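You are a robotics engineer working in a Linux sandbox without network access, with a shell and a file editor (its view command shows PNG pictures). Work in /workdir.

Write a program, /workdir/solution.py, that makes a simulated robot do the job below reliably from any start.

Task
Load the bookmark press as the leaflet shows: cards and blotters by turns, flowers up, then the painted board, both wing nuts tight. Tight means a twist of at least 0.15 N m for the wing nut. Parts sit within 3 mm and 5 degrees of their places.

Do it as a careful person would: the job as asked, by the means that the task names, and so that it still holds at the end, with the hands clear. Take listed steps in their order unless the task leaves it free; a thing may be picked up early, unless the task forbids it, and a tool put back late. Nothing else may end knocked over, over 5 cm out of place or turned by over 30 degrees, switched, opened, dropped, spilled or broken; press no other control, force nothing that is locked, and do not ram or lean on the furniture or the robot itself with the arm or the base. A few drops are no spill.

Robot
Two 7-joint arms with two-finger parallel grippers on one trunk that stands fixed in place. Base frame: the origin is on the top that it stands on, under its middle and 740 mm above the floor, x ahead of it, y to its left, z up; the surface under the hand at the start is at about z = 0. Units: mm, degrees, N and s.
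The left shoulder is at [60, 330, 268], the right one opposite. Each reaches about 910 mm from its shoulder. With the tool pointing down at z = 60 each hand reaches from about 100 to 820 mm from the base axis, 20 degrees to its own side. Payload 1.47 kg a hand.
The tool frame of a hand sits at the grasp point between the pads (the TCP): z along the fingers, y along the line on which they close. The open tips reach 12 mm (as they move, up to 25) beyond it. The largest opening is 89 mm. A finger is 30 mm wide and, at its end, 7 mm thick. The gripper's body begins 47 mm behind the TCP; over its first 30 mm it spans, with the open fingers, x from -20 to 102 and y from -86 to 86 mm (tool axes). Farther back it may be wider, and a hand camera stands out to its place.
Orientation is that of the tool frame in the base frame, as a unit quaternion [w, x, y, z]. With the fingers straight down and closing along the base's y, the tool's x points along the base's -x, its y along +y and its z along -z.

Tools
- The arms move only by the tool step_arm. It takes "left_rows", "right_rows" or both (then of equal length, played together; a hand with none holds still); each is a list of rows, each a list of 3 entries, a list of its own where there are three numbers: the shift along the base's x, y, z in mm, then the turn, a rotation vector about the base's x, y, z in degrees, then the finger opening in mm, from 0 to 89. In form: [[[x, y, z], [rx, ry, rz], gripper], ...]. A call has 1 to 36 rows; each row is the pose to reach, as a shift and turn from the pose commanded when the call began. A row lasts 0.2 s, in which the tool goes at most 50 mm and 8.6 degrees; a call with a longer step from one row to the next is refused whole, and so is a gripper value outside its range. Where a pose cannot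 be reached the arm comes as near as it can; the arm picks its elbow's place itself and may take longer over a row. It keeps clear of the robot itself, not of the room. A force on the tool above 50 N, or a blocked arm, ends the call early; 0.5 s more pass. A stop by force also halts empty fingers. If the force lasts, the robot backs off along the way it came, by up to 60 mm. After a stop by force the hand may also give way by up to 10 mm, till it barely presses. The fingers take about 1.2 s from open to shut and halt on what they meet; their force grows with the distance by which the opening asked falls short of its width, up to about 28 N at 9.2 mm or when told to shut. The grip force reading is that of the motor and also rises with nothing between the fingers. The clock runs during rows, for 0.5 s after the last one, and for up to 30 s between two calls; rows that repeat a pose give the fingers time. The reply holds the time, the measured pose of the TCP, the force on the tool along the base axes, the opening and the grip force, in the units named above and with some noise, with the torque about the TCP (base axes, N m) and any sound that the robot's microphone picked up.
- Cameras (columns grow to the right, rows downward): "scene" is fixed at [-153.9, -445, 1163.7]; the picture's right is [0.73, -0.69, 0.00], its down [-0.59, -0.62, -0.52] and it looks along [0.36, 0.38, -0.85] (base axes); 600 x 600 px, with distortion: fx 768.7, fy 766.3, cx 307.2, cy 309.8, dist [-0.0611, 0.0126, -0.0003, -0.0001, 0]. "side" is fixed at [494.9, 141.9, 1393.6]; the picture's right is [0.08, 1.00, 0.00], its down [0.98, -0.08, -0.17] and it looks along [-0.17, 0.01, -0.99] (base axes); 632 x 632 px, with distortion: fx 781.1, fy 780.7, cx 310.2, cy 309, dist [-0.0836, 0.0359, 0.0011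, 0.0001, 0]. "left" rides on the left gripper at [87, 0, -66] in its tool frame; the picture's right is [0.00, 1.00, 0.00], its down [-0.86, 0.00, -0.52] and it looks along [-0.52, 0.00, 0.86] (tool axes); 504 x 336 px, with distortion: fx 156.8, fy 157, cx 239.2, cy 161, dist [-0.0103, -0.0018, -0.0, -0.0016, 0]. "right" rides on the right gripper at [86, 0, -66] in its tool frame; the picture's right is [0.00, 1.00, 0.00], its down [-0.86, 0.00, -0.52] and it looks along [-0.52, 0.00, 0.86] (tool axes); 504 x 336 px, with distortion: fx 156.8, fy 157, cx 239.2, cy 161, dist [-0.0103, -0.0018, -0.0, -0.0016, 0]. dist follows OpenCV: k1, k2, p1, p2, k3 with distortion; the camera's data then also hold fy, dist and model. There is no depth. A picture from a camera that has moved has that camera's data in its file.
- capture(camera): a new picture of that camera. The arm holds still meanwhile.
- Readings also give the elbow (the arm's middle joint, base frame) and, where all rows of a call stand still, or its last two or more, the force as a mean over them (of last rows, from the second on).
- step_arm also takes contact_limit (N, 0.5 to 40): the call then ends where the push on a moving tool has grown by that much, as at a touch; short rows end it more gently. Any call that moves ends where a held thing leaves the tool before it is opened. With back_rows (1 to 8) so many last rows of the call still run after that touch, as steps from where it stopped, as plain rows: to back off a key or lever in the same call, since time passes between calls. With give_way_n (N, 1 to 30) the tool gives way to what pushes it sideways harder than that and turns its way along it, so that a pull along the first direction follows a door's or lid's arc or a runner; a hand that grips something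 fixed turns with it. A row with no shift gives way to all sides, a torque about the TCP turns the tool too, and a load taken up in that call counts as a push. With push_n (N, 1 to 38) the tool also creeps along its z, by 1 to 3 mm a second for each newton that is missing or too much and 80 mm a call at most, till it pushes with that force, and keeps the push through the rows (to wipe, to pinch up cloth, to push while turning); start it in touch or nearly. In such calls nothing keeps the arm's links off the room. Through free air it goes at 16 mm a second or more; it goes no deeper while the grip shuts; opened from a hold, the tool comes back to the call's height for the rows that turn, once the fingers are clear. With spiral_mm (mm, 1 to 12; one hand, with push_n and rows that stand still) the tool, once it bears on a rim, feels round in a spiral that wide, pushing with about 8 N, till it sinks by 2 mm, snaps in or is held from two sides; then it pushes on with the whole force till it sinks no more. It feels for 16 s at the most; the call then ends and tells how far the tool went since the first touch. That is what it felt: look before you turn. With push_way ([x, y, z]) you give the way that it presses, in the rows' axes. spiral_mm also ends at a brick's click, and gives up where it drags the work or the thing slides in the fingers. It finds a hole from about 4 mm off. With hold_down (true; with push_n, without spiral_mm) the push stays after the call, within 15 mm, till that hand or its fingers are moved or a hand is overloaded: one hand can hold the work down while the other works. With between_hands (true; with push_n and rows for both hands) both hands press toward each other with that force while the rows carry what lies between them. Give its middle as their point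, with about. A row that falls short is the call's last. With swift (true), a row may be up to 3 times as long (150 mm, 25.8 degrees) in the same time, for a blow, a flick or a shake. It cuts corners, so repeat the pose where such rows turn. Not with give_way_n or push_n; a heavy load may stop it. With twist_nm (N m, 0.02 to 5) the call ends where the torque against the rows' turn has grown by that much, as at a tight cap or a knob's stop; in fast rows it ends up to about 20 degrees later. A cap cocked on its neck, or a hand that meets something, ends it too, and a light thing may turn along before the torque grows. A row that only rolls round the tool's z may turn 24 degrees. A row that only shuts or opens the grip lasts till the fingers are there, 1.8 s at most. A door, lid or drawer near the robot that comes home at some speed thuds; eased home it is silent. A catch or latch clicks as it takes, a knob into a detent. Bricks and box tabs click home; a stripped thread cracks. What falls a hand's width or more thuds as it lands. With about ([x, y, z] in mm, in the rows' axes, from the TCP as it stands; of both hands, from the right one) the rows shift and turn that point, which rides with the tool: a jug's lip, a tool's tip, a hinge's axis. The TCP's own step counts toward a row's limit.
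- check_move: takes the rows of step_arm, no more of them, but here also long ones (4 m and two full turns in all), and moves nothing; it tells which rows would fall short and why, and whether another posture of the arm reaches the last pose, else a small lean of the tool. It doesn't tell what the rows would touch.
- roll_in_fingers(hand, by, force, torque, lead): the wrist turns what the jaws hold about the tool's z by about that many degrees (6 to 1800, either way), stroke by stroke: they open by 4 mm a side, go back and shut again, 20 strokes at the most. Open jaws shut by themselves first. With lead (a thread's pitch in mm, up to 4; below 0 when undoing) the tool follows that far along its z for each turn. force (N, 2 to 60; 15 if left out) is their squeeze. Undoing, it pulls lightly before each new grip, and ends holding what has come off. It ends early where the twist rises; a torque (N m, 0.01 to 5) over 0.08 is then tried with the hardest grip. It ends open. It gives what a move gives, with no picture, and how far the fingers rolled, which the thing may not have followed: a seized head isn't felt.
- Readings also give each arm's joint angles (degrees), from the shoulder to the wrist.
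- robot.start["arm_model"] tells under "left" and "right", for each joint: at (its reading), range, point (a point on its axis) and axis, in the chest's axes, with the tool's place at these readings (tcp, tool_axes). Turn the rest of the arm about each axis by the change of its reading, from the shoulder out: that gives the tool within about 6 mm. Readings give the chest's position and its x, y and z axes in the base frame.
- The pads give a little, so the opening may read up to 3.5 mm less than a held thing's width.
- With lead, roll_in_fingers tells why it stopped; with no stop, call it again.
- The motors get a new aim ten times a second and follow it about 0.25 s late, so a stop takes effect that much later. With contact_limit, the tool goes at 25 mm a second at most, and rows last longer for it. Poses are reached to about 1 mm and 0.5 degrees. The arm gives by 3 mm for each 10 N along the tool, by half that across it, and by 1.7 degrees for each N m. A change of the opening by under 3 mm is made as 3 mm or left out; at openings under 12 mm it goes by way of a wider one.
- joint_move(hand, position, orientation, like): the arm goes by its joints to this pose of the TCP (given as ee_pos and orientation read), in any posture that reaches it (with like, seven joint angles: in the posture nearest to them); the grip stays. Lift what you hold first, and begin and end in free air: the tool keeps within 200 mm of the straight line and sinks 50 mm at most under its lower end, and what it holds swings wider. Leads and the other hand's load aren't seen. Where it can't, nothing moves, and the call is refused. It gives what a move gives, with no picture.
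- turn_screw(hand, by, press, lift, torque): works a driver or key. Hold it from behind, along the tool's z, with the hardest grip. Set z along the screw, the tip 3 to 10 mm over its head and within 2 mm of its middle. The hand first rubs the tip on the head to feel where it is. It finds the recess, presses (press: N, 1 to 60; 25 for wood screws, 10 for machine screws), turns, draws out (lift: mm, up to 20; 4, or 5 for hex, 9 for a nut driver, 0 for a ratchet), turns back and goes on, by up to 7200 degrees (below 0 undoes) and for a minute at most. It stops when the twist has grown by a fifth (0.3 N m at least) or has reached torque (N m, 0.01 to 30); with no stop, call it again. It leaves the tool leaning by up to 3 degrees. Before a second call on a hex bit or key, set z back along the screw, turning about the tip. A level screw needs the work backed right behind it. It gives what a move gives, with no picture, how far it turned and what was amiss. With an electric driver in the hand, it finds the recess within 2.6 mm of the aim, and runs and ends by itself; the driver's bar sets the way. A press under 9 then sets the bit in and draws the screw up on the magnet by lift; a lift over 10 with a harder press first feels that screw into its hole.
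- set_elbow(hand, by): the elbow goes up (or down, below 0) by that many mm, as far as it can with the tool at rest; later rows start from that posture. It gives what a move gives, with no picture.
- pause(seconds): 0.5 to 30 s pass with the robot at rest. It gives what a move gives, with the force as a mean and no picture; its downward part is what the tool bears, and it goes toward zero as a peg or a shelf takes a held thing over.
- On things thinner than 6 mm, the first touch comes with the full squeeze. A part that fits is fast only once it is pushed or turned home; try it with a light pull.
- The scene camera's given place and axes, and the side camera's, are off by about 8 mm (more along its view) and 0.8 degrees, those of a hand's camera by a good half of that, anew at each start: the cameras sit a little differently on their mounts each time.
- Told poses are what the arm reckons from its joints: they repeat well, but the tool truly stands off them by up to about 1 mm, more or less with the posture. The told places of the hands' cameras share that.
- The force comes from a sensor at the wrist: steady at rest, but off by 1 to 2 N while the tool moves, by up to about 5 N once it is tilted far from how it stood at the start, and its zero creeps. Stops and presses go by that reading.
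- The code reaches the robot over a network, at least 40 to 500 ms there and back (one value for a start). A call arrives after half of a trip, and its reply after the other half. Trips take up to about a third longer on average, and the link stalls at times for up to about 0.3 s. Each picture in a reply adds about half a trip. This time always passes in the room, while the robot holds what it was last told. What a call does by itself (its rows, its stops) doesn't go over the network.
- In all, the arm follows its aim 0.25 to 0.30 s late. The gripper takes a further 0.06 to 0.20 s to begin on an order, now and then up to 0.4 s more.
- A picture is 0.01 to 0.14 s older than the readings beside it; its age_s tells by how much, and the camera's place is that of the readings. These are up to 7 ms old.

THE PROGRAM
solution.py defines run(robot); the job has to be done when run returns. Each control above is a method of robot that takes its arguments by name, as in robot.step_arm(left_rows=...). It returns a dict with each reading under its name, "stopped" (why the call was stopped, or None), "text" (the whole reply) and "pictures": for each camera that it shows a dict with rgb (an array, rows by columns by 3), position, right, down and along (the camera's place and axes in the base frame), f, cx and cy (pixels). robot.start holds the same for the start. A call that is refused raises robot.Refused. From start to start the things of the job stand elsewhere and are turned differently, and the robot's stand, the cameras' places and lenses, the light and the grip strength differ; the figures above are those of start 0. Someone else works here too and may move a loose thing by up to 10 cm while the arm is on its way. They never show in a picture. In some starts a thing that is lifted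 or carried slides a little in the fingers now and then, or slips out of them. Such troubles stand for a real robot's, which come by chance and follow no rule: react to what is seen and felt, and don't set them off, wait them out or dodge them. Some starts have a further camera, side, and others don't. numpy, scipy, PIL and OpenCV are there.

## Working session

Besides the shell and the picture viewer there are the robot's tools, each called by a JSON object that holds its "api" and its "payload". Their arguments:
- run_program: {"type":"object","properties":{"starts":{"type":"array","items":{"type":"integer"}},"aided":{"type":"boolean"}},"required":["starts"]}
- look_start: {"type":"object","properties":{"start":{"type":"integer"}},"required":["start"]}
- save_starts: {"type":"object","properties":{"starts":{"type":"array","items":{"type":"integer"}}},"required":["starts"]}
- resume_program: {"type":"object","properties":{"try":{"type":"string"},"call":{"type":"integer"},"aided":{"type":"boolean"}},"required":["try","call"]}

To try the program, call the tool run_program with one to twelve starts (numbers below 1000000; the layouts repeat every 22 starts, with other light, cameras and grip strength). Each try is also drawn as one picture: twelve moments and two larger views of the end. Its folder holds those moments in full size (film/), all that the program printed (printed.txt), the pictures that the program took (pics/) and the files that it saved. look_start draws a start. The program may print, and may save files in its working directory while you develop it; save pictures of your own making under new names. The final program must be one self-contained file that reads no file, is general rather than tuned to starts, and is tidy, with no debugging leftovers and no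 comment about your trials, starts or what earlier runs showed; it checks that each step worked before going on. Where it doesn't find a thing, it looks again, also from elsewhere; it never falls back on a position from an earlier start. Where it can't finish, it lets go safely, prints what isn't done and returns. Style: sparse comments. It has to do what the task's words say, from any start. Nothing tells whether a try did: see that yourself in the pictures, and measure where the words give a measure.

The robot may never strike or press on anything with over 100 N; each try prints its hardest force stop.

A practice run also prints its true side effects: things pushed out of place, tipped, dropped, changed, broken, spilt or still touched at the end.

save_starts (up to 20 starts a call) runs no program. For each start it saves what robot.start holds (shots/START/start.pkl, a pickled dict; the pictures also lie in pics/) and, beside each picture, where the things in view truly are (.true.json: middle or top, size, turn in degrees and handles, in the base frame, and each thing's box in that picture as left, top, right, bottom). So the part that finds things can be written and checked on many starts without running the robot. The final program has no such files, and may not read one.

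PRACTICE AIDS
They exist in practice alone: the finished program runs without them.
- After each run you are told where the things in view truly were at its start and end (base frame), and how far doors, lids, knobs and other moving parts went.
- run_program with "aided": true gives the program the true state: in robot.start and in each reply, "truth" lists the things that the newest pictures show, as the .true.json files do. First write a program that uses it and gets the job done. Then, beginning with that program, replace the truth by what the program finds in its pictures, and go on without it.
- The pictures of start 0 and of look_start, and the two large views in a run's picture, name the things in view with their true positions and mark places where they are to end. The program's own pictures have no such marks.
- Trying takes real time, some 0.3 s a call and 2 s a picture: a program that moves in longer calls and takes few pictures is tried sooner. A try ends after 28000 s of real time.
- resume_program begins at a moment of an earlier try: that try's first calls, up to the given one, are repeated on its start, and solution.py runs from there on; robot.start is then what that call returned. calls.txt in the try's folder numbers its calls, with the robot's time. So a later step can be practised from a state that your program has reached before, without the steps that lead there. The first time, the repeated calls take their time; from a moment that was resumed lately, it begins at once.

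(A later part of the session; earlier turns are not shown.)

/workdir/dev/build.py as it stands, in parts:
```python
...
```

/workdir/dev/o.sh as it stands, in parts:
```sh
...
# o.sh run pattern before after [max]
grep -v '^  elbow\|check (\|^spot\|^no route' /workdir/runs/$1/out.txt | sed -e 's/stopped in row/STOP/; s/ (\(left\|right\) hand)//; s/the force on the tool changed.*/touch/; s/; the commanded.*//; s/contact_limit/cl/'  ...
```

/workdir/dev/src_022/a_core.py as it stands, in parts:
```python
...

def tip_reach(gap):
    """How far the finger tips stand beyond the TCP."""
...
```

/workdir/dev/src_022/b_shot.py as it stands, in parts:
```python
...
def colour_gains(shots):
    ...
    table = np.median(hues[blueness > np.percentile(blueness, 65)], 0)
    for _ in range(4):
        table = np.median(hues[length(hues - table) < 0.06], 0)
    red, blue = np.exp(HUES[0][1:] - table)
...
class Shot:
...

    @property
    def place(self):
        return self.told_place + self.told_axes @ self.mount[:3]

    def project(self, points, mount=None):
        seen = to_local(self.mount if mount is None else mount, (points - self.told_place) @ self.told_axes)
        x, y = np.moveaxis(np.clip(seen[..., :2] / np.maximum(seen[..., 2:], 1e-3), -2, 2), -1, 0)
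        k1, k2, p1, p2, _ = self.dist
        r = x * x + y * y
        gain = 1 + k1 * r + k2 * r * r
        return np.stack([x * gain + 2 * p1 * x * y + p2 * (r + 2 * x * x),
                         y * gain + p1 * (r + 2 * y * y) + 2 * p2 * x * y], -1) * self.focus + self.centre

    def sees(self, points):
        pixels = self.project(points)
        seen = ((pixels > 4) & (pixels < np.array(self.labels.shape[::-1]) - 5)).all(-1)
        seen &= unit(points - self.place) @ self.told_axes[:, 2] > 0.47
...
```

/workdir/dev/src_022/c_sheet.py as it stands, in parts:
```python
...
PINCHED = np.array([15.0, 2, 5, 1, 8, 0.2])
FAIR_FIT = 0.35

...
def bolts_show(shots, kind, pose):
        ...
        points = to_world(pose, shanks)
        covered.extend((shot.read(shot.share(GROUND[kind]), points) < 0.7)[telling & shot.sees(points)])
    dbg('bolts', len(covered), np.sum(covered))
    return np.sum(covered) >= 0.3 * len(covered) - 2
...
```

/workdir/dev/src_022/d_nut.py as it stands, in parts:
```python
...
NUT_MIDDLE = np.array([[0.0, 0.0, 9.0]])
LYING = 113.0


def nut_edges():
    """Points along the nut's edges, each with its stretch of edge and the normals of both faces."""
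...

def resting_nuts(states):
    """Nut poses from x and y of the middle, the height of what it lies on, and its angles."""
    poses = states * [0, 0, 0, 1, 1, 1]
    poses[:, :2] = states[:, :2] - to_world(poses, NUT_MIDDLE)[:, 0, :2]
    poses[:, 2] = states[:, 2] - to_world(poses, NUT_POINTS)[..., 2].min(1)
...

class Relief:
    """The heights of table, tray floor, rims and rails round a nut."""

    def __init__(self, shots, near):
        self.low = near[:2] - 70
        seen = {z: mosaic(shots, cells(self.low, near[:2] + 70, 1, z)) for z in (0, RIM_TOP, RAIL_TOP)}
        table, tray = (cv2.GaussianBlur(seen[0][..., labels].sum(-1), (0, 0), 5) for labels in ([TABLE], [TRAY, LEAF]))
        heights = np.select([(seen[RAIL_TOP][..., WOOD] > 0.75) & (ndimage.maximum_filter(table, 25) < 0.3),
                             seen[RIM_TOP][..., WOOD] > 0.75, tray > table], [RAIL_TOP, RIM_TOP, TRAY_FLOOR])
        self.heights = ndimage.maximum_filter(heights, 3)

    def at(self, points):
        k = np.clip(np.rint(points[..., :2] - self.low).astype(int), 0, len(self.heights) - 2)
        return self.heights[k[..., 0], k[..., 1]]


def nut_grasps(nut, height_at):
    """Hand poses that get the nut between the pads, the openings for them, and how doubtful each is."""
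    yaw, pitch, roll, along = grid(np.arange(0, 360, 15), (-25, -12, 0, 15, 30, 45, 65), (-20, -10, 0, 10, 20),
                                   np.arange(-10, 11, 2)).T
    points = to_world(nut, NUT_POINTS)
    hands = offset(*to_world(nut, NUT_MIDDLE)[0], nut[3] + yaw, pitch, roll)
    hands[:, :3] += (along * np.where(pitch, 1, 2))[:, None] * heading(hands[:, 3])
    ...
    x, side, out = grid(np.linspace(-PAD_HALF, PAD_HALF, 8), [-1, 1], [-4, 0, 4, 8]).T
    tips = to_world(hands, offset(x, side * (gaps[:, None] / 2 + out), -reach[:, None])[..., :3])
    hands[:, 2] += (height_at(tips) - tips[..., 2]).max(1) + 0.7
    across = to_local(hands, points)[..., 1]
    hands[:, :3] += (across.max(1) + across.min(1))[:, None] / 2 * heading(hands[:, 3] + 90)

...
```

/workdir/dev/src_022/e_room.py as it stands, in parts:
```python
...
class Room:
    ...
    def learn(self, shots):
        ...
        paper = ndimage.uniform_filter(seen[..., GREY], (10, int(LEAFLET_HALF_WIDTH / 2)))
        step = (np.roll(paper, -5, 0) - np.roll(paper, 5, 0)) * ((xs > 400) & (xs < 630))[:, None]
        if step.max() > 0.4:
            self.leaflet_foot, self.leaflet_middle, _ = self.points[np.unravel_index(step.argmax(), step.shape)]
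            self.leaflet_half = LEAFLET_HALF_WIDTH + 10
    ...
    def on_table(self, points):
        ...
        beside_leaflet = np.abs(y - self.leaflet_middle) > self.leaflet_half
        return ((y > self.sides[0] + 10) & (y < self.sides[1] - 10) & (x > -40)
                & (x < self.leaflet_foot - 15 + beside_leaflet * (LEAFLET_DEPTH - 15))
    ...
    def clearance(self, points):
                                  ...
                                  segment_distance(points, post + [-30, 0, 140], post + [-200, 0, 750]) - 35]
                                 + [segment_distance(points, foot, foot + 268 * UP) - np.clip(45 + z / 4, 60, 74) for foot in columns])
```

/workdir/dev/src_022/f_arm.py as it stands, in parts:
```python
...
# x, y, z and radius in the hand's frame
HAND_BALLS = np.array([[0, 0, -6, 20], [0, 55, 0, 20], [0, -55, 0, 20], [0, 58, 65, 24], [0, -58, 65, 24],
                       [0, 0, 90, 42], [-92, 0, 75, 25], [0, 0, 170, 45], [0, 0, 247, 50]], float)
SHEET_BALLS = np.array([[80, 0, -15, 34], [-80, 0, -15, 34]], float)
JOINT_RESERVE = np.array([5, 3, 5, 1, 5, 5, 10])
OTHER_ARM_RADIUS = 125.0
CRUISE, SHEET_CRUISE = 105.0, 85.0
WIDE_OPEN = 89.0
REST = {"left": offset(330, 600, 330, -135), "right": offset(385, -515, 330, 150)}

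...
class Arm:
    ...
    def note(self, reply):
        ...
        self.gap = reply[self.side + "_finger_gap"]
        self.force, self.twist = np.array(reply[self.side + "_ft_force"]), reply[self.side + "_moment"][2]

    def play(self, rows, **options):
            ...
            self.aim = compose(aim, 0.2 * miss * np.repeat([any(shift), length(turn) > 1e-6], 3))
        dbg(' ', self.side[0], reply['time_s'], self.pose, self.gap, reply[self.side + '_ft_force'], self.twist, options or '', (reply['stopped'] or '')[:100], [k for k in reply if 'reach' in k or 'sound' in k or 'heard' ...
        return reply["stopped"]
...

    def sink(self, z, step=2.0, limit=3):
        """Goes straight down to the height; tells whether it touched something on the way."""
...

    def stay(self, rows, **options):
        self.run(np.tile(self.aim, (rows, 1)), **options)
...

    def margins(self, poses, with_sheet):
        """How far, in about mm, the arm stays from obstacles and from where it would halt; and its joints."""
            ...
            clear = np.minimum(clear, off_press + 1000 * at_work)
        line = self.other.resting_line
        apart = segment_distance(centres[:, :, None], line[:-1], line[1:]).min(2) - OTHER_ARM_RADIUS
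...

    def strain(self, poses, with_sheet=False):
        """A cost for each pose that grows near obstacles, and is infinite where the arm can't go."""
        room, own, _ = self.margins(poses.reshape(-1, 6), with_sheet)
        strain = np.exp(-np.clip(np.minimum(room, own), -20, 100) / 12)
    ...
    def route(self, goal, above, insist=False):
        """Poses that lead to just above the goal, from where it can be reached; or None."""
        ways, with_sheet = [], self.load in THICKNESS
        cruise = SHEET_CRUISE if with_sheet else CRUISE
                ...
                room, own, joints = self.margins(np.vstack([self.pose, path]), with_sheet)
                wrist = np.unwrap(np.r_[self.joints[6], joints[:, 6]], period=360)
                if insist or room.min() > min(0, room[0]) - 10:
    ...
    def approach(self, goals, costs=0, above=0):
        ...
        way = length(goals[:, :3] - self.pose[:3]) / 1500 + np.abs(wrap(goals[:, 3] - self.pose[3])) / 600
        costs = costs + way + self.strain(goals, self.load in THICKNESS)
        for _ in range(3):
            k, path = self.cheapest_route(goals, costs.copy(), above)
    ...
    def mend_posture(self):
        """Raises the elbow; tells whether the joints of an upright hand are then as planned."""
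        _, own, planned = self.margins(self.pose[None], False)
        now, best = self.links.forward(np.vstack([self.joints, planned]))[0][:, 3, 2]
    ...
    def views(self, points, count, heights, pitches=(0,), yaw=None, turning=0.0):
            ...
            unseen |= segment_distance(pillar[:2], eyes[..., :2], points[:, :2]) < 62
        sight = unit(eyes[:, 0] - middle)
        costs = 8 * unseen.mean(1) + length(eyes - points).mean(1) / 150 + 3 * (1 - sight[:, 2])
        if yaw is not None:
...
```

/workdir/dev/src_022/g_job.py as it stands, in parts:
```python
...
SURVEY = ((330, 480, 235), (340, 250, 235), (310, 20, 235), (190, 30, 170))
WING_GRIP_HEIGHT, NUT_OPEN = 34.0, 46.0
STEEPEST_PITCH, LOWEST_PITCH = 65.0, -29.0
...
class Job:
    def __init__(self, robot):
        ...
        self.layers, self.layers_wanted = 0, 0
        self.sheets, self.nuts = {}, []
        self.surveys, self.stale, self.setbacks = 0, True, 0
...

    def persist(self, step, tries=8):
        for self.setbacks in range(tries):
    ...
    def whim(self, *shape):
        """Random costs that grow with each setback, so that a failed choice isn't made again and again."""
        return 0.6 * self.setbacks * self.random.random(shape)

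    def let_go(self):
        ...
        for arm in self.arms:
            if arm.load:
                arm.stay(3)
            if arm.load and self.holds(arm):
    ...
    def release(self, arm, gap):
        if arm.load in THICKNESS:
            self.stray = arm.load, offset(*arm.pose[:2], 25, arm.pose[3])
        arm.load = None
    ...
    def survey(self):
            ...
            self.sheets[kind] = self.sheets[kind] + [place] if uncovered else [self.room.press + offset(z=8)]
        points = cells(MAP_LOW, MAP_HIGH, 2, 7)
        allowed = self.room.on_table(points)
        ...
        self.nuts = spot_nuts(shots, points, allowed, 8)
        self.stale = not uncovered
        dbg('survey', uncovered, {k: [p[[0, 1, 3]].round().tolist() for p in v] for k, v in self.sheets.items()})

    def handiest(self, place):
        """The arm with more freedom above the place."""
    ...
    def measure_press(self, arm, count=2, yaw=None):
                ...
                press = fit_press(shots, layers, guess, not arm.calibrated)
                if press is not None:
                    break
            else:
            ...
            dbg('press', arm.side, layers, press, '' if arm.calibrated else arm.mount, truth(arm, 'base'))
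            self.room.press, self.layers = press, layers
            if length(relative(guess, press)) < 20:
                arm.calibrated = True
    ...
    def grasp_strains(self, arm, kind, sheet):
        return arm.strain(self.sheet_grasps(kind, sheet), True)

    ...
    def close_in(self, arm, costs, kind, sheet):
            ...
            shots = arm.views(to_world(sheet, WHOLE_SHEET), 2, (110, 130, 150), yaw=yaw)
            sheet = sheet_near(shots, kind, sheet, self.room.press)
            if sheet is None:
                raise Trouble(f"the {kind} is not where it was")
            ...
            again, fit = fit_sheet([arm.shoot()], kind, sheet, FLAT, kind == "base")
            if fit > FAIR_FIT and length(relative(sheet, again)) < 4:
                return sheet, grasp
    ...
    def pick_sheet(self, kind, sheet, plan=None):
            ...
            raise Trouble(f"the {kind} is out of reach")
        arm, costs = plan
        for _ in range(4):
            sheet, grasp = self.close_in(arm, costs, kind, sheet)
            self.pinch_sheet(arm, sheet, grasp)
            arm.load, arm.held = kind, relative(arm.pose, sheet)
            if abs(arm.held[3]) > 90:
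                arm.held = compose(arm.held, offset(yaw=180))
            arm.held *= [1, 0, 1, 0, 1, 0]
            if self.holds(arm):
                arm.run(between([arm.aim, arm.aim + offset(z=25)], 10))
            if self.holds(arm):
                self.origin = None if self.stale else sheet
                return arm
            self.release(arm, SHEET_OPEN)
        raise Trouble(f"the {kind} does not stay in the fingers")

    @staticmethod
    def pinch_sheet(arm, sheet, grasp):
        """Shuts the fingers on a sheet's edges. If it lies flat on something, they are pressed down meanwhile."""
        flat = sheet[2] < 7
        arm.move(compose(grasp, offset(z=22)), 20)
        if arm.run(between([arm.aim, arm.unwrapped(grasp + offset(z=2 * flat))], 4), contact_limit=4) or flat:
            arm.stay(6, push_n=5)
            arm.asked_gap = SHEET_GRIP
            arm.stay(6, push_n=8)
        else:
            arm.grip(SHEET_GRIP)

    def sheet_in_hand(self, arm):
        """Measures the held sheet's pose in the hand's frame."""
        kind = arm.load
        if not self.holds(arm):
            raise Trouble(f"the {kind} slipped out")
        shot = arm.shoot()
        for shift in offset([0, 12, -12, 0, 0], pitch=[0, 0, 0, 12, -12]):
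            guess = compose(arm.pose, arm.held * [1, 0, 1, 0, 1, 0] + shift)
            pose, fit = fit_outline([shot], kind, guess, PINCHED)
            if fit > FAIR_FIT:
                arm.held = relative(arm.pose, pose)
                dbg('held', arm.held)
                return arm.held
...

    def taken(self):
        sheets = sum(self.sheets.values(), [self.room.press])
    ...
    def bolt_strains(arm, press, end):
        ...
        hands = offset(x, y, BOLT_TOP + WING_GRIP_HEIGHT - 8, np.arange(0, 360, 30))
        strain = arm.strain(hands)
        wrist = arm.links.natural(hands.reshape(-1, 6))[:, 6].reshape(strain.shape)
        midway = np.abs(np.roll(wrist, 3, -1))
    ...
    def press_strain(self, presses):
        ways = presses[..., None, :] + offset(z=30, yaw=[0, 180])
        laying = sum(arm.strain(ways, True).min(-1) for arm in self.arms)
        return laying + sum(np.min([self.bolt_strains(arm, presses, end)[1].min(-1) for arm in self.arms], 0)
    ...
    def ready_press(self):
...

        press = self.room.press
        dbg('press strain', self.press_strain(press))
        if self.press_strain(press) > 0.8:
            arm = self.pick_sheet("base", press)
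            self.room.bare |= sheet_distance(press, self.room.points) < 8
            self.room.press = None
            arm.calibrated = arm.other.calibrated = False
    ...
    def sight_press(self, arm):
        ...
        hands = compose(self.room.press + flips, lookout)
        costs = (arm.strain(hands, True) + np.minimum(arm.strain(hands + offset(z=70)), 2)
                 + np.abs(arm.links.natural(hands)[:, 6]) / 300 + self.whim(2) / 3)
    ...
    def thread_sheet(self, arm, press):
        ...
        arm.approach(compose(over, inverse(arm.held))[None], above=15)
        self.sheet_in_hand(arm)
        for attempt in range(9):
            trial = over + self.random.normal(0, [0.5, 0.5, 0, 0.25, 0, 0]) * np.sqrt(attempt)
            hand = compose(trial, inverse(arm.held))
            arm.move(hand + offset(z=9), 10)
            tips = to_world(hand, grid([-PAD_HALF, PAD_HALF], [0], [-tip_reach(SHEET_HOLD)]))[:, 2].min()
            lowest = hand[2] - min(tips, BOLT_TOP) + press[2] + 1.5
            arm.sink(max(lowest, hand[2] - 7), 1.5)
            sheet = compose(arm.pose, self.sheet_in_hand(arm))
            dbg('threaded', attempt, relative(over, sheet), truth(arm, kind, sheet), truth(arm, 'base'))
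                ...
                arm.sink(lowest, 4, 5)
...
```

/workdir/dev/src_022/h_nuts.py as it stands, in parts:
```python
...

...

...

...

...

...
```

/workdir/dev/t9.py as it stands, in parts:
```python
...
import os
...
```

```bash
cd /workdir && python - <<'E'
exec(open('dev/ed.py').read())
# room
rep('''        step = (np.roll(paper, -5, 0) - np.roll(paper, 5, 0)) * ((xs > 400) & (xs < 630))[:, None]
''','''        step = (np.roll(paper, -5, 0) - np.roll(paper, 5, 0)) * ((xs > 400) & (xs < 630))[:, None]
        step *= (ys > self.sides[0] + 120) & (ys < self.sides[1] - 120)
''')
rep("(y < self.sides[1] - 10) & (x > -40)","(y < self.sides[1] - 10) & (x > -20)")
rep('''                                 + [segment_distance(points, foot, foot + 268 * UP) - np.clip(45 + z / 4, 60, 74) for foot in columns])
''','''                                 + [segment_distance(points, foot + 52 * UP, foot + 268 * UP) - 77 for foot in columns])

    def press_clearance(self, points):
        z = points[..., 2]
        return np.minimum(np.maximum(sheet_distance(self.press, points), z - self.press[2]),
                          np.maximum(bolt_distance(self.press, points) - 19, z - BOLT_TOP - 10))
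''')
rep('''def tip_reach(gap):''','''def bolt_distance(press, points):
    return length(np.abs(to_local(press, points)[..., :2]) - [HOLE_X, 0])


def backed(hand, by):
    """The hand drawn back, half upward and half along its fingers."""
    return hand + offset(*by * unit(UP + axes_of(hand)[:, 2]))


def tip_reach(gap):''')
cut('HAND_BALLS = np.array','JOINT_RESERVE','''WRIST = [[0, 0, 108, 54], [-92, 0, 75, 25], [0, 0, 175, 45], [0, 0, 247, 50]]
WIDE_HAND = np.vstack([WRIST, grid([0], [-55, 0, 55], [0], [20]), grid([0], [-58, 58], [65], [24])])
NARROW_HAND = np.vstack([WRIST, grid([-8, 8], [-19, 19], [-17], [11]), grid([0], [-26, 26], [12], [20]),
                         grid([0], [-44, 44], [55], [24])])
SHEET_HAND = np.vstack([WIDE_HAND, grid([-80, 80], [0], [-15], [34])])
''')
rep("WIDE_OPEN = 89.0\n","WIDE_OPEN, NUT_OPEN = 89.0, 46.0\n")
rep("WING_GRIP_HEIGHT, NUT_OPEN = 34.0, 46.0","WING_GRIP_HEIGHT = 34.0")
cut('    def sink(self, z','    def stay(','''    def feel(self, pose, step, limit=3):
        """Goes straight to the pose; tells whether it touched something on the way."""
        return bool(self.run(between([self.aim, self.unwrapped(pose)], step), contact_limit=limit))

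    def sink(self, z, step=2.0, limit=3):
        return self.feel(np.r_[self.aim[:2], z, self.aim[3:]], step, limit)

''')
rep('''self.force, self.twist = np.array(reply[self.side + "_ft_force"]), reply[self.side + "_moment"][2]''',
    '''self.force, self.moment = np.array(reply[self.side + "_ft_force"]), np.array(reply[self.side + "_moment"])''')
rep("reply[self.side + '_ft_force'], self.twist,","reply[self.side + '_ft_force'], self.moment[2],")
rep("(reply['stopped'] or '')[:100]","(reply['stopped'] or '').replace('the force on the tool changed by as much as was asked', 'touch').split('; the comm')[0]")
rep("arm.twist","arm.moment[2]",2)
cut('    def margins(self','        line = self.other.resting_line','''    @property
    def shape(self):
        return SHEET_HAND if self.load in THICKNESS else NARROW_HAND if self.asked_gap < 55 else WIDE_HAND

    def margins(self, poses, shape):
        """How far, in about mm, the arm stays from obstacles and from where it would halt; and its joints."""
        joints = self.links.natural(poses)
        places, _, hand = self.links.forward(joints)
        elbow, wrist = places[:, 3:4], places[:, 4:5]
        centres = np.concatenate([wrist, (wrist + elbow) / 2, to_world(poses, shape[:, :3])], 1)
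        radii = np.r_[55, 55, shape[:, 3]]
        clear = self.room.clearance(centres)
        if self.room.press is not None:
            at_work = (sheet_distance(self.room.press, poses[:, None, :3]) < 0) | (shape is SHEET_HAND)
            clear = np.minimum(clear, self.room.press_clearance(centres) + 1000 * at_work)
''')
rep("def strain(self, poses, with_sheet=False):","def strain(self, poses, shape=WIDE_HAND):")
rep("self.margins(poses.reshape(-1, 6), with_sheet)","self.margins(poses.reshape(-1, 6), shape)")
cut('        ways, with_sheet = []','                wrist = np.unwrap','''        ways = []
        cruise = SHEET_CRUISE if self.load in THICKNESS else CRUISE
        near = self.unwrapped(goal)
        for end in (near, near - offset(yaw=360 * np.sign(near[3] - self.aim[3]))):
            first, last = (p + offset(z=max(0, cruise - p[2])) for p in (self.aim, backed(end, above)))
            out, back = (offset(350, *p[1:4]) for p in (first, last))
            for vias in ([], [out], [back], [out, back]):
                path = between([self.aim, first, *vias, last, backed(end, above)], 45)
                room, own, joints = self.margins(np.vstack([self.pose, path]), self.shape)
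''')
rep('''        costs = costs + way + self.strain(goals, self.load in THICKNESS)
        for _ in range(3):''','''        costs = costs + way + self.strain(goals, self.shape)
        for _ in range(3 * np.isfinite(costs).any()):''')
rep("self.margins(self.pose[None], False)","self.margins(self.pose[None], WIDE_HAND)")
rep("arm.strain(self.sheet_grasps(kind, sheet), True)","arm.strain(self.sheet_grasps(kind, sheet), SHEET_HAND)")
rep("arm.strain(ways, True)","arm.strain(ways, SHEET_HAND)")
rep("arm.strain(hands, True)","arm.strain(hands, SHEET_HAND)")
rep('''        strain = arm.strain(hands)
        wrist =''','''        strain = arm.strain(hands, NARROW_HAND)
        wrist =''')
# bolts
rep('''        covered.extend((shot.read(shot.share(GROUND[kind]), points) < 0.7)[telling & shot.sees(points)])
''','''        aside = 7 * unit(np.cross(UP, points - shot.place))
        shank, *beside = np.log(shot.read(shot.rgb, np.stack([points, points - aside, points + aside])) + 10)
        covered.extend((np.abs(beside - shank).max(-1).min(0) > 0.1)[telling & shot.sees(points)])
''')
E
python dev/build.py; python dev/t6.py 2>&1 | head -23 | cut -c1-150
```

```text
1644 lines
0 [313. 151. -97.] 0.03 [[0.0, 0.0], [0.0, 0.0]] b:l c:l(5 1.2)ll d:r f:r b:r
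1 [ 350.  131. -116.] 0.03 [[0.0, 0.0], [0.0, 0.0]] b:l c:l(2 0.7)ll d:r f:r b:r
2 [324.  97.  17.] 0.02 [[0.0, 0.0], [0.0, 0.0]] b:l c:l(1 0.5)ll d:r f:r b:r
3 [ 305.  145. -171.] 0.03 [[0.0, 0.0], [0.0, 0.0]] b:l c:l(0 0.4)ll d:r f:r b:r
4 [406. 124. 168.] 1.18 [[0.6, 0.6], [0.0, 0.0]] b:r(1 0.4) c:r(3 1.0)ll d:r f:r b:r
5 [ 72. 130.   1.] inf [[inf, 0.6], [0.2, 0.2]] b:r(0 0.3) c:l(3 0.8)ll d:r f:r b:r
6 [121. 191.  21.] inf [[inf, inf], [inf, inf]] b:l(8 2.3) c:l(1 0.6)ll d:r f:r b:r
7 [292. 150. -17.] 0.16 [[0.3, 0.1], [0.0, 0.0]] b:l c:l(2 0.5)ll d:r f:r b:r(0 0.3)
8 [231. 222.  94.] inf [[0.0, 0.0], [inf, 1.2]] b:r c:lll d:r f:r b:r(0 0.5)
9 [ 175. -132.    6.] 1.16 [[0.9, inf], [0.0, 0.0]] b:r(0 0.3) c:lll d:r f:r b:r
10 [209. 113.  24.] 0.07 [[0.2, 0.0], [0.0, 0.0]] b:l c:l(4 1.0)ll d:r f:r b:r
11 [242. 171. -86.] 0.27 [[inf, 0.2], [0.0, 0.0]] b:l c:lll d:r f:r b:r
12 [259. 121. 178.] 0.07 [[0.0, 0.0], [0.1, 0.1]] b:l c:l(1 0.4)ll d:r f:r b:r(1 0.5)
13 [229. -92.  41.] 0.26 [[0.2, 0.4], [0.0, 0.0]] b:r c:rll d:r f:r b:r
14 [226. 199.  21.] inf [[inf, inf], [0.0, 0.0]] b:r c:lll d:r f:r b:l
15 [ 388. -115. -149.] 0.23 [[0.1, 0.1], [0.0, 0.0]] b:r c:lll d:r f:r b:r
16 [ 380.  106. -110.] 0.03 [[0.0, 0.0], [0.0, 0.0]] b:l c:l(7 2.0)ll d:r f:r b:r
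17 [275. 200. -30.] inf [[inf, inf], [0.0, 0.0]] b:l c:l(2 0.6)ll d:r f:r b:r
18 [ 349. -154.   91.] 0.03 [[0.0, 0.0], [0.0, 0.0]] b:r c:lll d:r f:r b:r
19 [373. 144. 126.] 0.38 [[0.2, 0.2], [0.0, 0.0]] b:l c:l(3 0.9)ll d:r f:r b:r
20 [289.  62.  15.] 0.02 [[0.0, 0.0], [0.0, 0.0]] b:l c:r(3 1.3)ll d:r f:r b:r
21 [ 374.  243. -144.] 0.08 [[0.0, inf], [0.0, 0.0]] b:l c:l(1 0.4)ll d:r f:r b:l(0 0.3)
[array([-44.96, -18.84,  -0.  , 119.23,  -0.  ,  79.61,   0.04]), array([-29.66, -20.32,   0.  , 120.51,  -0.  ,  79.82,   0.34])]
```

```bash
cd /workdir && cat > dev/t10.py <<'E'
# nut verification statistics
import sys,re
sys.argv=['x']+sys.argv[1:]
exec(open('dev/sh.py').read())
num=lambda s:np.array([float(x) for x in s.split()])
rows=[]
for r in sorted(glob.glob('runs/02[12]_*')):
    S=shots_of(r[5:]); last=0
    for l in open(r+'/out.txt'):
        if l.startswith('shot'): last=int(l.split()[1])
        if l.startswith('nut '):
            g=re.findall(r'\[([^\]]*)\]',l); nut=num(g[1]); mid=num(g[2]); sc=float(re.search(r'\] (-?[\d.]+) ',l).group(1))
            T=num(g[3].replace(',',' ')) if len(g)>3 else np.zeros(3); true=length(T[:2]-mid[:2])<25
            sh=S[last-2:last+1]
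            ring=mid+np.concatenate([q*heading(np.arange(0,360,10.)) for q in (26,30,34)])
            disc=to_world(nut,NUT_POINTS*0.7+[0,0,2])
            rows.append((true,sc,colour_share(sh,[GREY],ring),colour_share(sh,[GREY],disc),r[5:],last,nut[5]))
    del S
for t in (1,0):
    print(t); R=[x for x in rows if x[0]==t]
    for x in sorted(R,key=lambda x:(x[1]-x[2])*(1 if t else -1))[:14]: print([round(float(v),2) for v in x[1:4]],x[4:])
    print(len(R),'max ring',max(x[2] for x in R))
E
python dev/t10.py
```

```text
1
[0.24, 0.0, 0.35] ('021_start20', 77, np.float64(0.0))
[0.24, 0.0, 0.43] ('022_start7', 146, np.float64(0.0))
[0.25, 0.0, 0.39] ('021_start20', 127, np.float64(0.0))
[0.25, 0.0, 0.34] ('022_start8', 149, np.float64(0.0))
[0.26, 0.0, 0.46] ('021_start8', 160, np.float64(0.0))
[0.26, 0.0, 0.47] ('022_start1', 94, np.float64(0.0))
[0.26, 0.0, 0.46] ('022_start13', 100, np.float64(0.0))
[0.26, 0.0, 0.44] ('022_start7', 177, np.float64(0.0))
[0.27, 0.0, 0.38] ('022_start5', 138, np.float64(0.0))
[0.28, 0.0, 0.47] ('022_start0', 150, np.float64(0.0))
[0.28, 0.0, 0.41] ('022_start3', 146, np.float64(0.0))
[0.28, 0.0, 0.32] ('022_start7', 124, np.float64(0.0))
[0.29, 0.0, 0.42] ('021_start6', 115, np.float64(0.0))
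[0.29, 0.0, 0.39] ('022_start10', 114, np.float64(0.0))
160 max ring 0.043372735
0
[0.2, 0.07, 0.63] ('022_start15', 94, np.float64(0.0))
[0.23, 0.18, 0.97] ('022_start15', 119, np.float64(53.37))
[0.23, 0.19, 0.97] ('022_start18', 117, np.float64(59.0))
[0.25, 0.24, 0.94] ('022_start9', 107, np.float64(113.0))
[0.23, 0.23, 0.93] ('022_start15', 125, np.float64(113.0))
[0.21, 0.21, 0.94] ('022_start15', 91, np.float64(63.51))
[0.24, 0.24, 0.93] ('022_start15', 128, np.float64(113.0))
[0.27, 0.28, 0.97] ('022_start15', 131, np.float64(113.0))
[0.26, 0.28, 0.97] ('022_start15', 134, np.float64(113.0))
[0.2, 0.25, 0.76] ('022_start18', 123, np.float64(0.0))
[0.03, 0.1, 0.49] ('021_start20', 112, np.float64(113.0))
[-0.05, 0.11, 0.42] ('022_start15', 163, np.float64(0.0))
[-0.04, 0.13, 0.74] ('022_start18', 292, np.float64(113.0))
[0.19, 0.37, 0.78] ('022_start15', 116, np.float64(0.0))
20 max ring 0.697704
```

```bash
cd /workdir && python - <<'E'
exec(open('dev/ed.py').read())
cut('class Relief:','def nut_grasps','''class Relief:
    """The heights of table, tray floor, rims, rails and press round a nut."""

    def __init__(self, shots, near, room):
        self.low, self.room = near[:2] - 70, room
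        seen = {z: mosaic(shots, cells(self.low, near[:2] + 70, 1, z)) for z in (0, RIM_TOP, RAIL_TOP)}
        table, tray = (cv2.GaussianBlur(seen[0][..., labels].sum(-1), (0, 0), 5) for labels in ([TABLE], [TRAY, LEAF]))
        in_tray = ndimage.maximum_filter(tray, 41) > 0.4
        heights = np.select([(seen[RAIL_TOP][..., WOOD] > 0.75) & (ndimage.maximum_filter(table, 25) < 0.3),
                             seen[RIM_TOP][..., WOOD] > 0.75, tray > table], [RAIL_TOP, RIM_TOP, TRAY_FLOOR])
        self.heights = ndimage.maximum_filter(heights * in_tray, 3)

    def at(self, points):
        cell = np.rint(points[..., :2] - self.low).astype(int)
        k = np.clip(cell, 0, len(self.heights) - 2)
        press = self.room.press
        return np.select([bolt_distance(press, points) < 6, sheet_distance(press, points) < 2, (k == cell).all(-1),
                          self.room.free_radius(points, []) == 0],
                         [BOLT_TOP, press[2], self.heights[k[..., 0], k[..., 1]], RAIL_TOP])


''')
rep('''    tips = to_world(hands, offset(x, side * (gaps[:, None] / 2 + out), -reach[:, None])[..., :3])
    hands[:, 2] += (height_at(tips) - tips[..., 2]).max(1) + 0.7
''','''    tips = to_world(hands, offset(x, side * (gaps[:, None] / 2 + out), -reach[:, None])[..., :3])
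    lowest = np.concatenate([tips, to_world(hands, HEEL)], 1)
    hands[:, 2] += (height_at(lowest) - lowest[..., 2]).max(1) + 0.7
''')
rep('''LYING = 113.0
''','''LYING = 113.0
# what comes near the table when the hand is tilted far: the fingers' sides and the gripper's body
HEEL = np.vstack([grid([PAD_HALF], [-24, 24], [-17, -10, -3, 4]), 53 * heading(np.arange(-30, 31, 10.0)) + 77 * UP])
''')
cut('    def see_nut(self','    def find_nut','''    def see_nut(self, arm, near):
        """The pose of the nut near this place, or None, and the relief round it."""
        shots = arm.views(near + grid([-16, 0, 16], [-16, 0, 16], [0]), 3, near[2] + np.array([68, 88, 108]), (0, 20))
        relief = Relief(shots, near, self.room)
        around = relief.at(near + grid([-12, 0, 12], [-12, 0, 12], [0]))
        floors = [z for z in (0, TRAY_FLOOR, self.room.press[2]) if z in around] or [0, TRAY_FLOOR]
        nut, score = fit_nut(shots, near, 12, floors)
        spilling = colour_share(shots, [GREY], middle_of(nut) + 29 * heading(np.arange(0, 360, 5.0)))
        dbg('nut', arm.side, near, nut, middle_of(nut), round(score, 2), round(spilling, 2), truth(arm, 'nut', near))
        return nut if score - 1.5 * spilling > 0.16 else None, relief

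''')
rep('''def resting_nuts(states):''','''def middle_of(nut):
    return to_world(nut, NUT_MIDDLE)[..., 0, :]


def resting_nuts(states):''')
rep("to_world(poses, NUT_MIDDLE)[:, 0, :2]","middle_of(poses)[:, :2]")
rep("offset(*to_world(nut, NUT_MIDDLE)[0],","offset(*middle_of(nut),")
rep("WING_GRIP_HEIGHT, np.arange(0, 360, 60)))","WING_GRIP_HEIGHT, np.arange(0, 360, 60)))")
cut('    def shift_nut(self','        arm.sink(tips[k, 2] - 3, 4)','''    def shift_nut(self, worker, nut, relief, daring):
        """Stands a nut on its hub if a hand can, else lays it where the worker will be able to; returns where."""
        hands, gaps, doubt = nut_grasps(nut, relief.at)
        upright = axes_of(relative(hands, nut))[:, :, 2]
        pitches = np.clip(-np.degrees(np.arctan2(upright[:, 0], upright[:, 2])), LOWEST_PITCH, 45)
        stands = axes_of(compose(offset(pitch=pitches), relative(hands, nut)))[:, 2, 2] > 0.9
        costs = doubt + 2.0 * ~stands + daring * self.random.random(len(hands))
        few = np.argsort(costs)[:4000]
        few = few[doubt[few] < 9]
        options = [costs[few] + arm.strain(hands[few], NARROW_HAND) + 0.5 * (arm is not worker) for arm in self.arms]
        arm = self.arms[np.argmin([option.min(initial=np.inf) + self.whim() for option in options])]
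        arm.grip(30)
        k = few[arm.approach(hands[few], costs[few], above=40)]
        hand = hands[k]
        dbg('grasp', arm.side, hand, round(gaps[k]), round(doubt[k], 2), stands[k])
        arm.grip(gaps[k])
        arm.move(backed(hand, 24), 10)
        if arm.feel(backed(hand, 4), 3) or arm.feel(hand - offset(z=1.5), 1):
            arm.rise(1.5)
        arm.grip(max(0, gaps[k] - 24))
        arm.load = "nut"
        arm.run(between([arm.aim, backed(arm.aim, 30)], 10))
        if not self.holds(arm):
            self.release(arm, NUT_OPEN)
            return middle_of(nut)
        return self.lay_nut(arm, worker, relative(hand, nut), pitches[k] if stands[k] else hand[4])

    def lay_nut(self, arm, worker, held, pitch):
        spots = self.nut_spots(worker, np.arange(0, 360, 15))
        hands = offset(yaw=spots[:, 3], pitch=pitch)
        laid = compose(hands, held)
        hands[:, 2] = -to_world(hands, grid([-PAD_HALF, PAD_HALF], [0], [-tip_reach(arm.gap)]))[..., 2].min(1)
        hands[:, :2] = (spots[:, :3] - middle_of(laid))[:, :2]
        axis = axes_of(laid)[:, None, :, 2]
        then = offset(spots[:, :1], spots[:, 1:2], 25, bearing(axis) + [-20, 0, 20], STEEPEST_PITCH)
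        cramped = self.room.free_radius(then[..., :3] + 105 * heading(then[..., 3]), []) < 15
        costs = np.minimum(worker.strain(then, NARROW_HAND) + cramped, 2).sum(1) * (axis[0, 0, 2] < 0.8)
        k = arm.approach(hands, costs, above=22)
        if arm.feel(hands[k] + offset(z=6), 3) or arm.sink(hands[k, 2] + 0.5, 1):
            arm.rise(0.5)
        self.release(arm, max(NUT_OPEN, arm.gap + 12))
        return spots[k, :3] + 7 * UP

    @staticmethod
    def wing_grasps(arm, nut):
        """Hand poses on a standing nut's wing tips, those on its wings' faces, and the cost of each pair."""
        yaws, turns = grid([90, 270], [-90, 90]).T
        hands = offset(*nut[:2], nut[2] + WING_GRIP_HEIGHT, nut[3] + yaws + np.outer([0, 0.5, 1], turns))
        return hands[0], hands[2], arm.strain(hands, NARROW_HAND).sum(0)

    def is_handy(self, arm, nut, relief):
        sweep = nut[:3] + np.vstack([radius * heading(np.arange(0, 360, 10.0)) for radius in (10, 20, 30, 38)])
        return nut[5] == 0 and relief.at(sweep).max() < nut[2] + 7 and self.wing_grasps(arm, nut)[2].min() < 3

    def take_nut(self, arm, nut):
        """Centres a standing nut by its wing tips, then takes it by the faces of its wings."""
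        tips, faces, costs = self.wing_grasps(arm, nut)
        arm.asked_gap = NUT_OPEN + 4
        k = arm.approach(tips, costs, above=25)
        arm.grip(NUT_OPEN + 4)
''')
cut('        for attempt in range(8):\n            place = self.shift_nut','        raise Trouble("the nut does not stand up")','''        for attempt in range(8):
            handy = self.is_handy(arm, nut, relief)
            place = middle_of(nut) if handy else self.shift_nut(arm, nut, relief, 0.5 * max(0, attempt - 1))
            nut, relief = self.see_nut(arm, place)
            if nut is None:
                raise Trouble("the nut is not where it should be")
            if self.is_handy(arm, nut, relief):
                self.take_nut(arm, nut)
                return self.screw_down(arm, self.start_nut(arm, end))
''')
# views: hidden behind the press
rep('''        sight = unit(eyes[:, 0] - middle)
''','''        press = self.room.press
        if press is not None and middle[2] < press[2] - 8:
            for share in np.array([0.4, 1]) * (press[2] - middle[2]) / (np.mean(heights) + LENS[2] - middle[2]):
                unseen |= sheet_distance(press, points + share * (eyes - points)) < 0
        sight = unit(eyes[:, 0] - middle)
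''')
rep('''        if self.room.press is not None:
            costs[(z < 75 + pitch) & (sheet_distance(self.room.press, hands[:, :3]) < 60)] = np.inf''',
'''        if press is not None:
            costs[(z < 75 + pitch) & (sheet_distance(press, hands[:, :3]) < 60)] = np.inf''')
# survey
rep('''        if arm.load in THICKNESS:
            self.stray = arm.load''','''        if arm.load:
            self.stray = arm.load''')
cut('        points = cells(MAP_LOW, MAP_HIGH, 2, 7)','        self.stale = not uncovered','''        self.nuts = self.nut_places(shots + self.press_shots)
''')
rep('''    def handiest(self, place):''','''    def nut_places(self, shots):
        """Where loose nuts may lie, the likeliest first."""
        press = self.room.press
        points = cells(MAP_LOW, MAP_HIGH, 2, 7)
        points[..., 2] += press[2] * (sheet_distance(press, points) < 0)
        allowed = self.room.on_table(points) & (bolt_distance(press, points) > 10)
        for end in self.started:
            allowed &= length((points - to_world(press, [[end * HOLE_X, 0, 0]]))[..., :2]) > 24
        for pose in sum(self.sheets.values(), [press] * (self.layers < len(STACK) - 1)):
            allowed &= sheet_distance(pose, points) > 8
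        return spot_nuts(shots, points, allowed, 8)

    def handiest(self, place):''')
rep('''        self.sheets, self.nuts = {}, []''','''        self.sheets, self.nuts, self.press_shots = {}, [], []''')
rep('''            self.room.press, self.layers = press, layers
''','''            self.room.press, self.layers, self.press_shots = press, layers, shots
''')
rep("def persist(self, step, tries=8):","def persist(self, step, tries=12):")
rep("return 0.6 * self.setbacks * self.random.random(shape)","return 0.5 * min(self.setbacks, 6) * self.random.random(shape)")
# sheets
rep('''        for _ in range(4):
            yaw = sheet[3] + GRASPS''','''        for attempt in range(4):
            yaw = sheet[3] + GRASPS''')
rep('''            sheet = sheet_near(shots, kind, sheet, self.room.press)
''','''            before, sheet = sheet, sheet_near(shots, kind, sheet, self.room.press)
''')
rep('''            if fit > FAIR_FIT and length(relative(sheet, again)) < 4:''',
    '''            if fit > FAIR_FIT and length(relative(sheet, again)) < 4 or attempt and length(sheet[:3] - before[:3]) < 4:''')
cut('        arm, costs = plan\n        for _ in range(4):','    def sheet_in_hand','''        arm, costs = plan
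        for _ in range(5):
            sheet, grasp = self.close_in(arm, costs, kind, sheet)
            escape = self.way_from_press(sheet)
            if abs(sheet[5]) > 35 and escape.any():
                sheet = self.drag_sheet(arm, sheet, escape)
                continue
            free_side = self.pinch_sheet(arm, sheet, grasp)
            arm.load, arm.held = kind, relative(arm.pose, sheet)
            if abs(arm.held[3]) > 90:
                arm.held = compose(arm.held, offset(yaw=180))
            arm.held *= [1, 0, 1, 0, 1, 0]
            if abs(arm.gap - SHEET_HOLD) < 2:
                arm.run(between([arm.aim, arm.aim + offset(z=25)], 10))
                if self.holds(arm):
                    self.origin = None if self.stale else sheet
                    return arm
                free_side *= 0
            self.release(arm, SHEET_OPEN)
            if free_side.any() and sheet_distance(self.room.press, sheet[None, :3]) > 0:
                sheet = self.drag_sheet(arm, sheet, escape if escape.any() else 12 * free_side)
        raise Trouble(f"the {kind} does not stay in the fingers")

    def way_from_press(self, sheet):
        """The shift that makes room for a finger between the press and a sheet that lies along its side."""
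        press = self.room.press
        x, y, _ = to_local(press, to_world(sheet, grid([-20, 20], [-HALF_WIDTH, HALF_WIDTH], [0]))).T
        side = np.sign(y.mean())
        beside = abs(y.mean()) > 12 and abs(x.mean()) < HALF_LENGTH + 20
        return beside * max(0, HALF_WIDTH + 20 - (side * y).min()) * heading(press[3] + 90 * side)

    @staticmethod
    def drag_sheet(arm, sheet, shift):
        """Slides a sheet along under the finger tips; returns about where it then lies."""
        arm.grip(14)
        arm.approach(offset(*sheet[:3] + 10 * unit(shift) + tip_reach(14) * UP, sheet[3] + np.arange(0, 360, 90)),
                     np.array([0, 1, 0, 1]), above=30)
        arm.sink(tip_reach(14), 3)
        arm.stay(3, push_n=5)
        arm.run(between([arm.aim, arm.aim + offset(*shift)], 3), push_n=5)
        arm.rise(40, 20)
        return offset(*sheet[:3] + shift, sheet[3])

    @staticmethod
    def pinch_sheet(arm, sheet, grasp):
        """Shuts the fingers on a sheet's edges, pressing them down meanwhile if they rest on something.
        Returns the direction away from the finger that bore more."""
        flat = sheet[2] < 7
        arm.move(compose(grasp, offset(z=22)), 20)
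        idle, touch = arm.moment, arm.moment
        if arm.feel(grasp + offset(z=2 * flat), 4, 4) or flat:
            arm.stay(6, push_n=5)
            touch, arm.asked_gap = arm.moment, SHEET_GRIP
            arm.stay(6, push_n=8)
        else:
            arm.grip(SHEET_GRIP)
        return np.sign((idle - touch) @ heading(grasp[3])) * heading(grasp[3] + 90)

''')
cut('    def sheet_in_hand','    def taken','''    def sheet_in_hand(self, arm, freedom):
        """Measures the held sheet's pose in the hand's frame."""
        kind = arm.load
        if not self.holds(arm):
            raise Trouble(f"the {kind} slipped out")
        shot = arm.shoot()
        for shift in offset([0, 0, 0, 12, -12], pitch=[0, 12, -12, 0, 0]):
            guess = compose(arm.pose, arm.held * [1, 0, 1, 0, 1, 0] + shift)
            pose, fit = fit_outline([shot], kind, guess, freedom)
            if fit > FAIR_FIT:
                dbg('held', relative(arm.pose, pose), round(fit, 2))
                return relative(arm.pose, pose)
        raise Trouble(f"the {kind} is askew in the fingers")

''')
cut('        self.sheet_in_hand(arm)\n        for attempt','        raise Trouble(f"the {kind} does not go over','''        for attempt in range(9):
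            arm.held = self.sheet_in_hand(arm, PINCHED)
            trial = over + self.random.normal(0, [0.5, 0.5, 0, 0.25, 0, 0]) * np.sqrt(attempt)
            hand = compose(trial, inverse(arm.held))
            arm.move(hand + offset(z=9), 10)
            tips = to_world(hand, grid([-PAD_HALF, PAD_HALF], [0], [-tip_reach(SHEET_HOLD)]))[:, 2].min()
            lowest = hand[2] - min(tips, BOLT_TOP) + press[2] + 1.5
            arm.sink(max(lowest, hand[2] - 7), 1.5)
            sheet = compose(arm.pose, self.sheet_in_hand(arm, TIPPED))
            dbg('threaded', attempt, relative(over, sheet), truth(arm, kind, sheet), truth(arm, 'base'))
            if to_world(sheet, grid([-HOLE_X, HOLE_X], [0], [-thickness]))[:, 2].max() < BOLT_TOP - 4.5:
                arm.sink(lowest, 4, 5)
                return self.release(arm, SHEET_OPEN)
            arm.move(hand + offset(z=18), 5)
''')
rep('''FAIR_FIT = 0.35''','''TIPPED = np.array([0.05, 2, 5, 1, 8, 0.2])
FAIR_FIT = 0.35''')
E
python dev/build.py; grep -n "74\. \|^held\|^threaded\|^shot" runs/022_start0/out.txt | grep -A16 "grasp \[74" | cut -c1-170
```

```text
1716 lines
```

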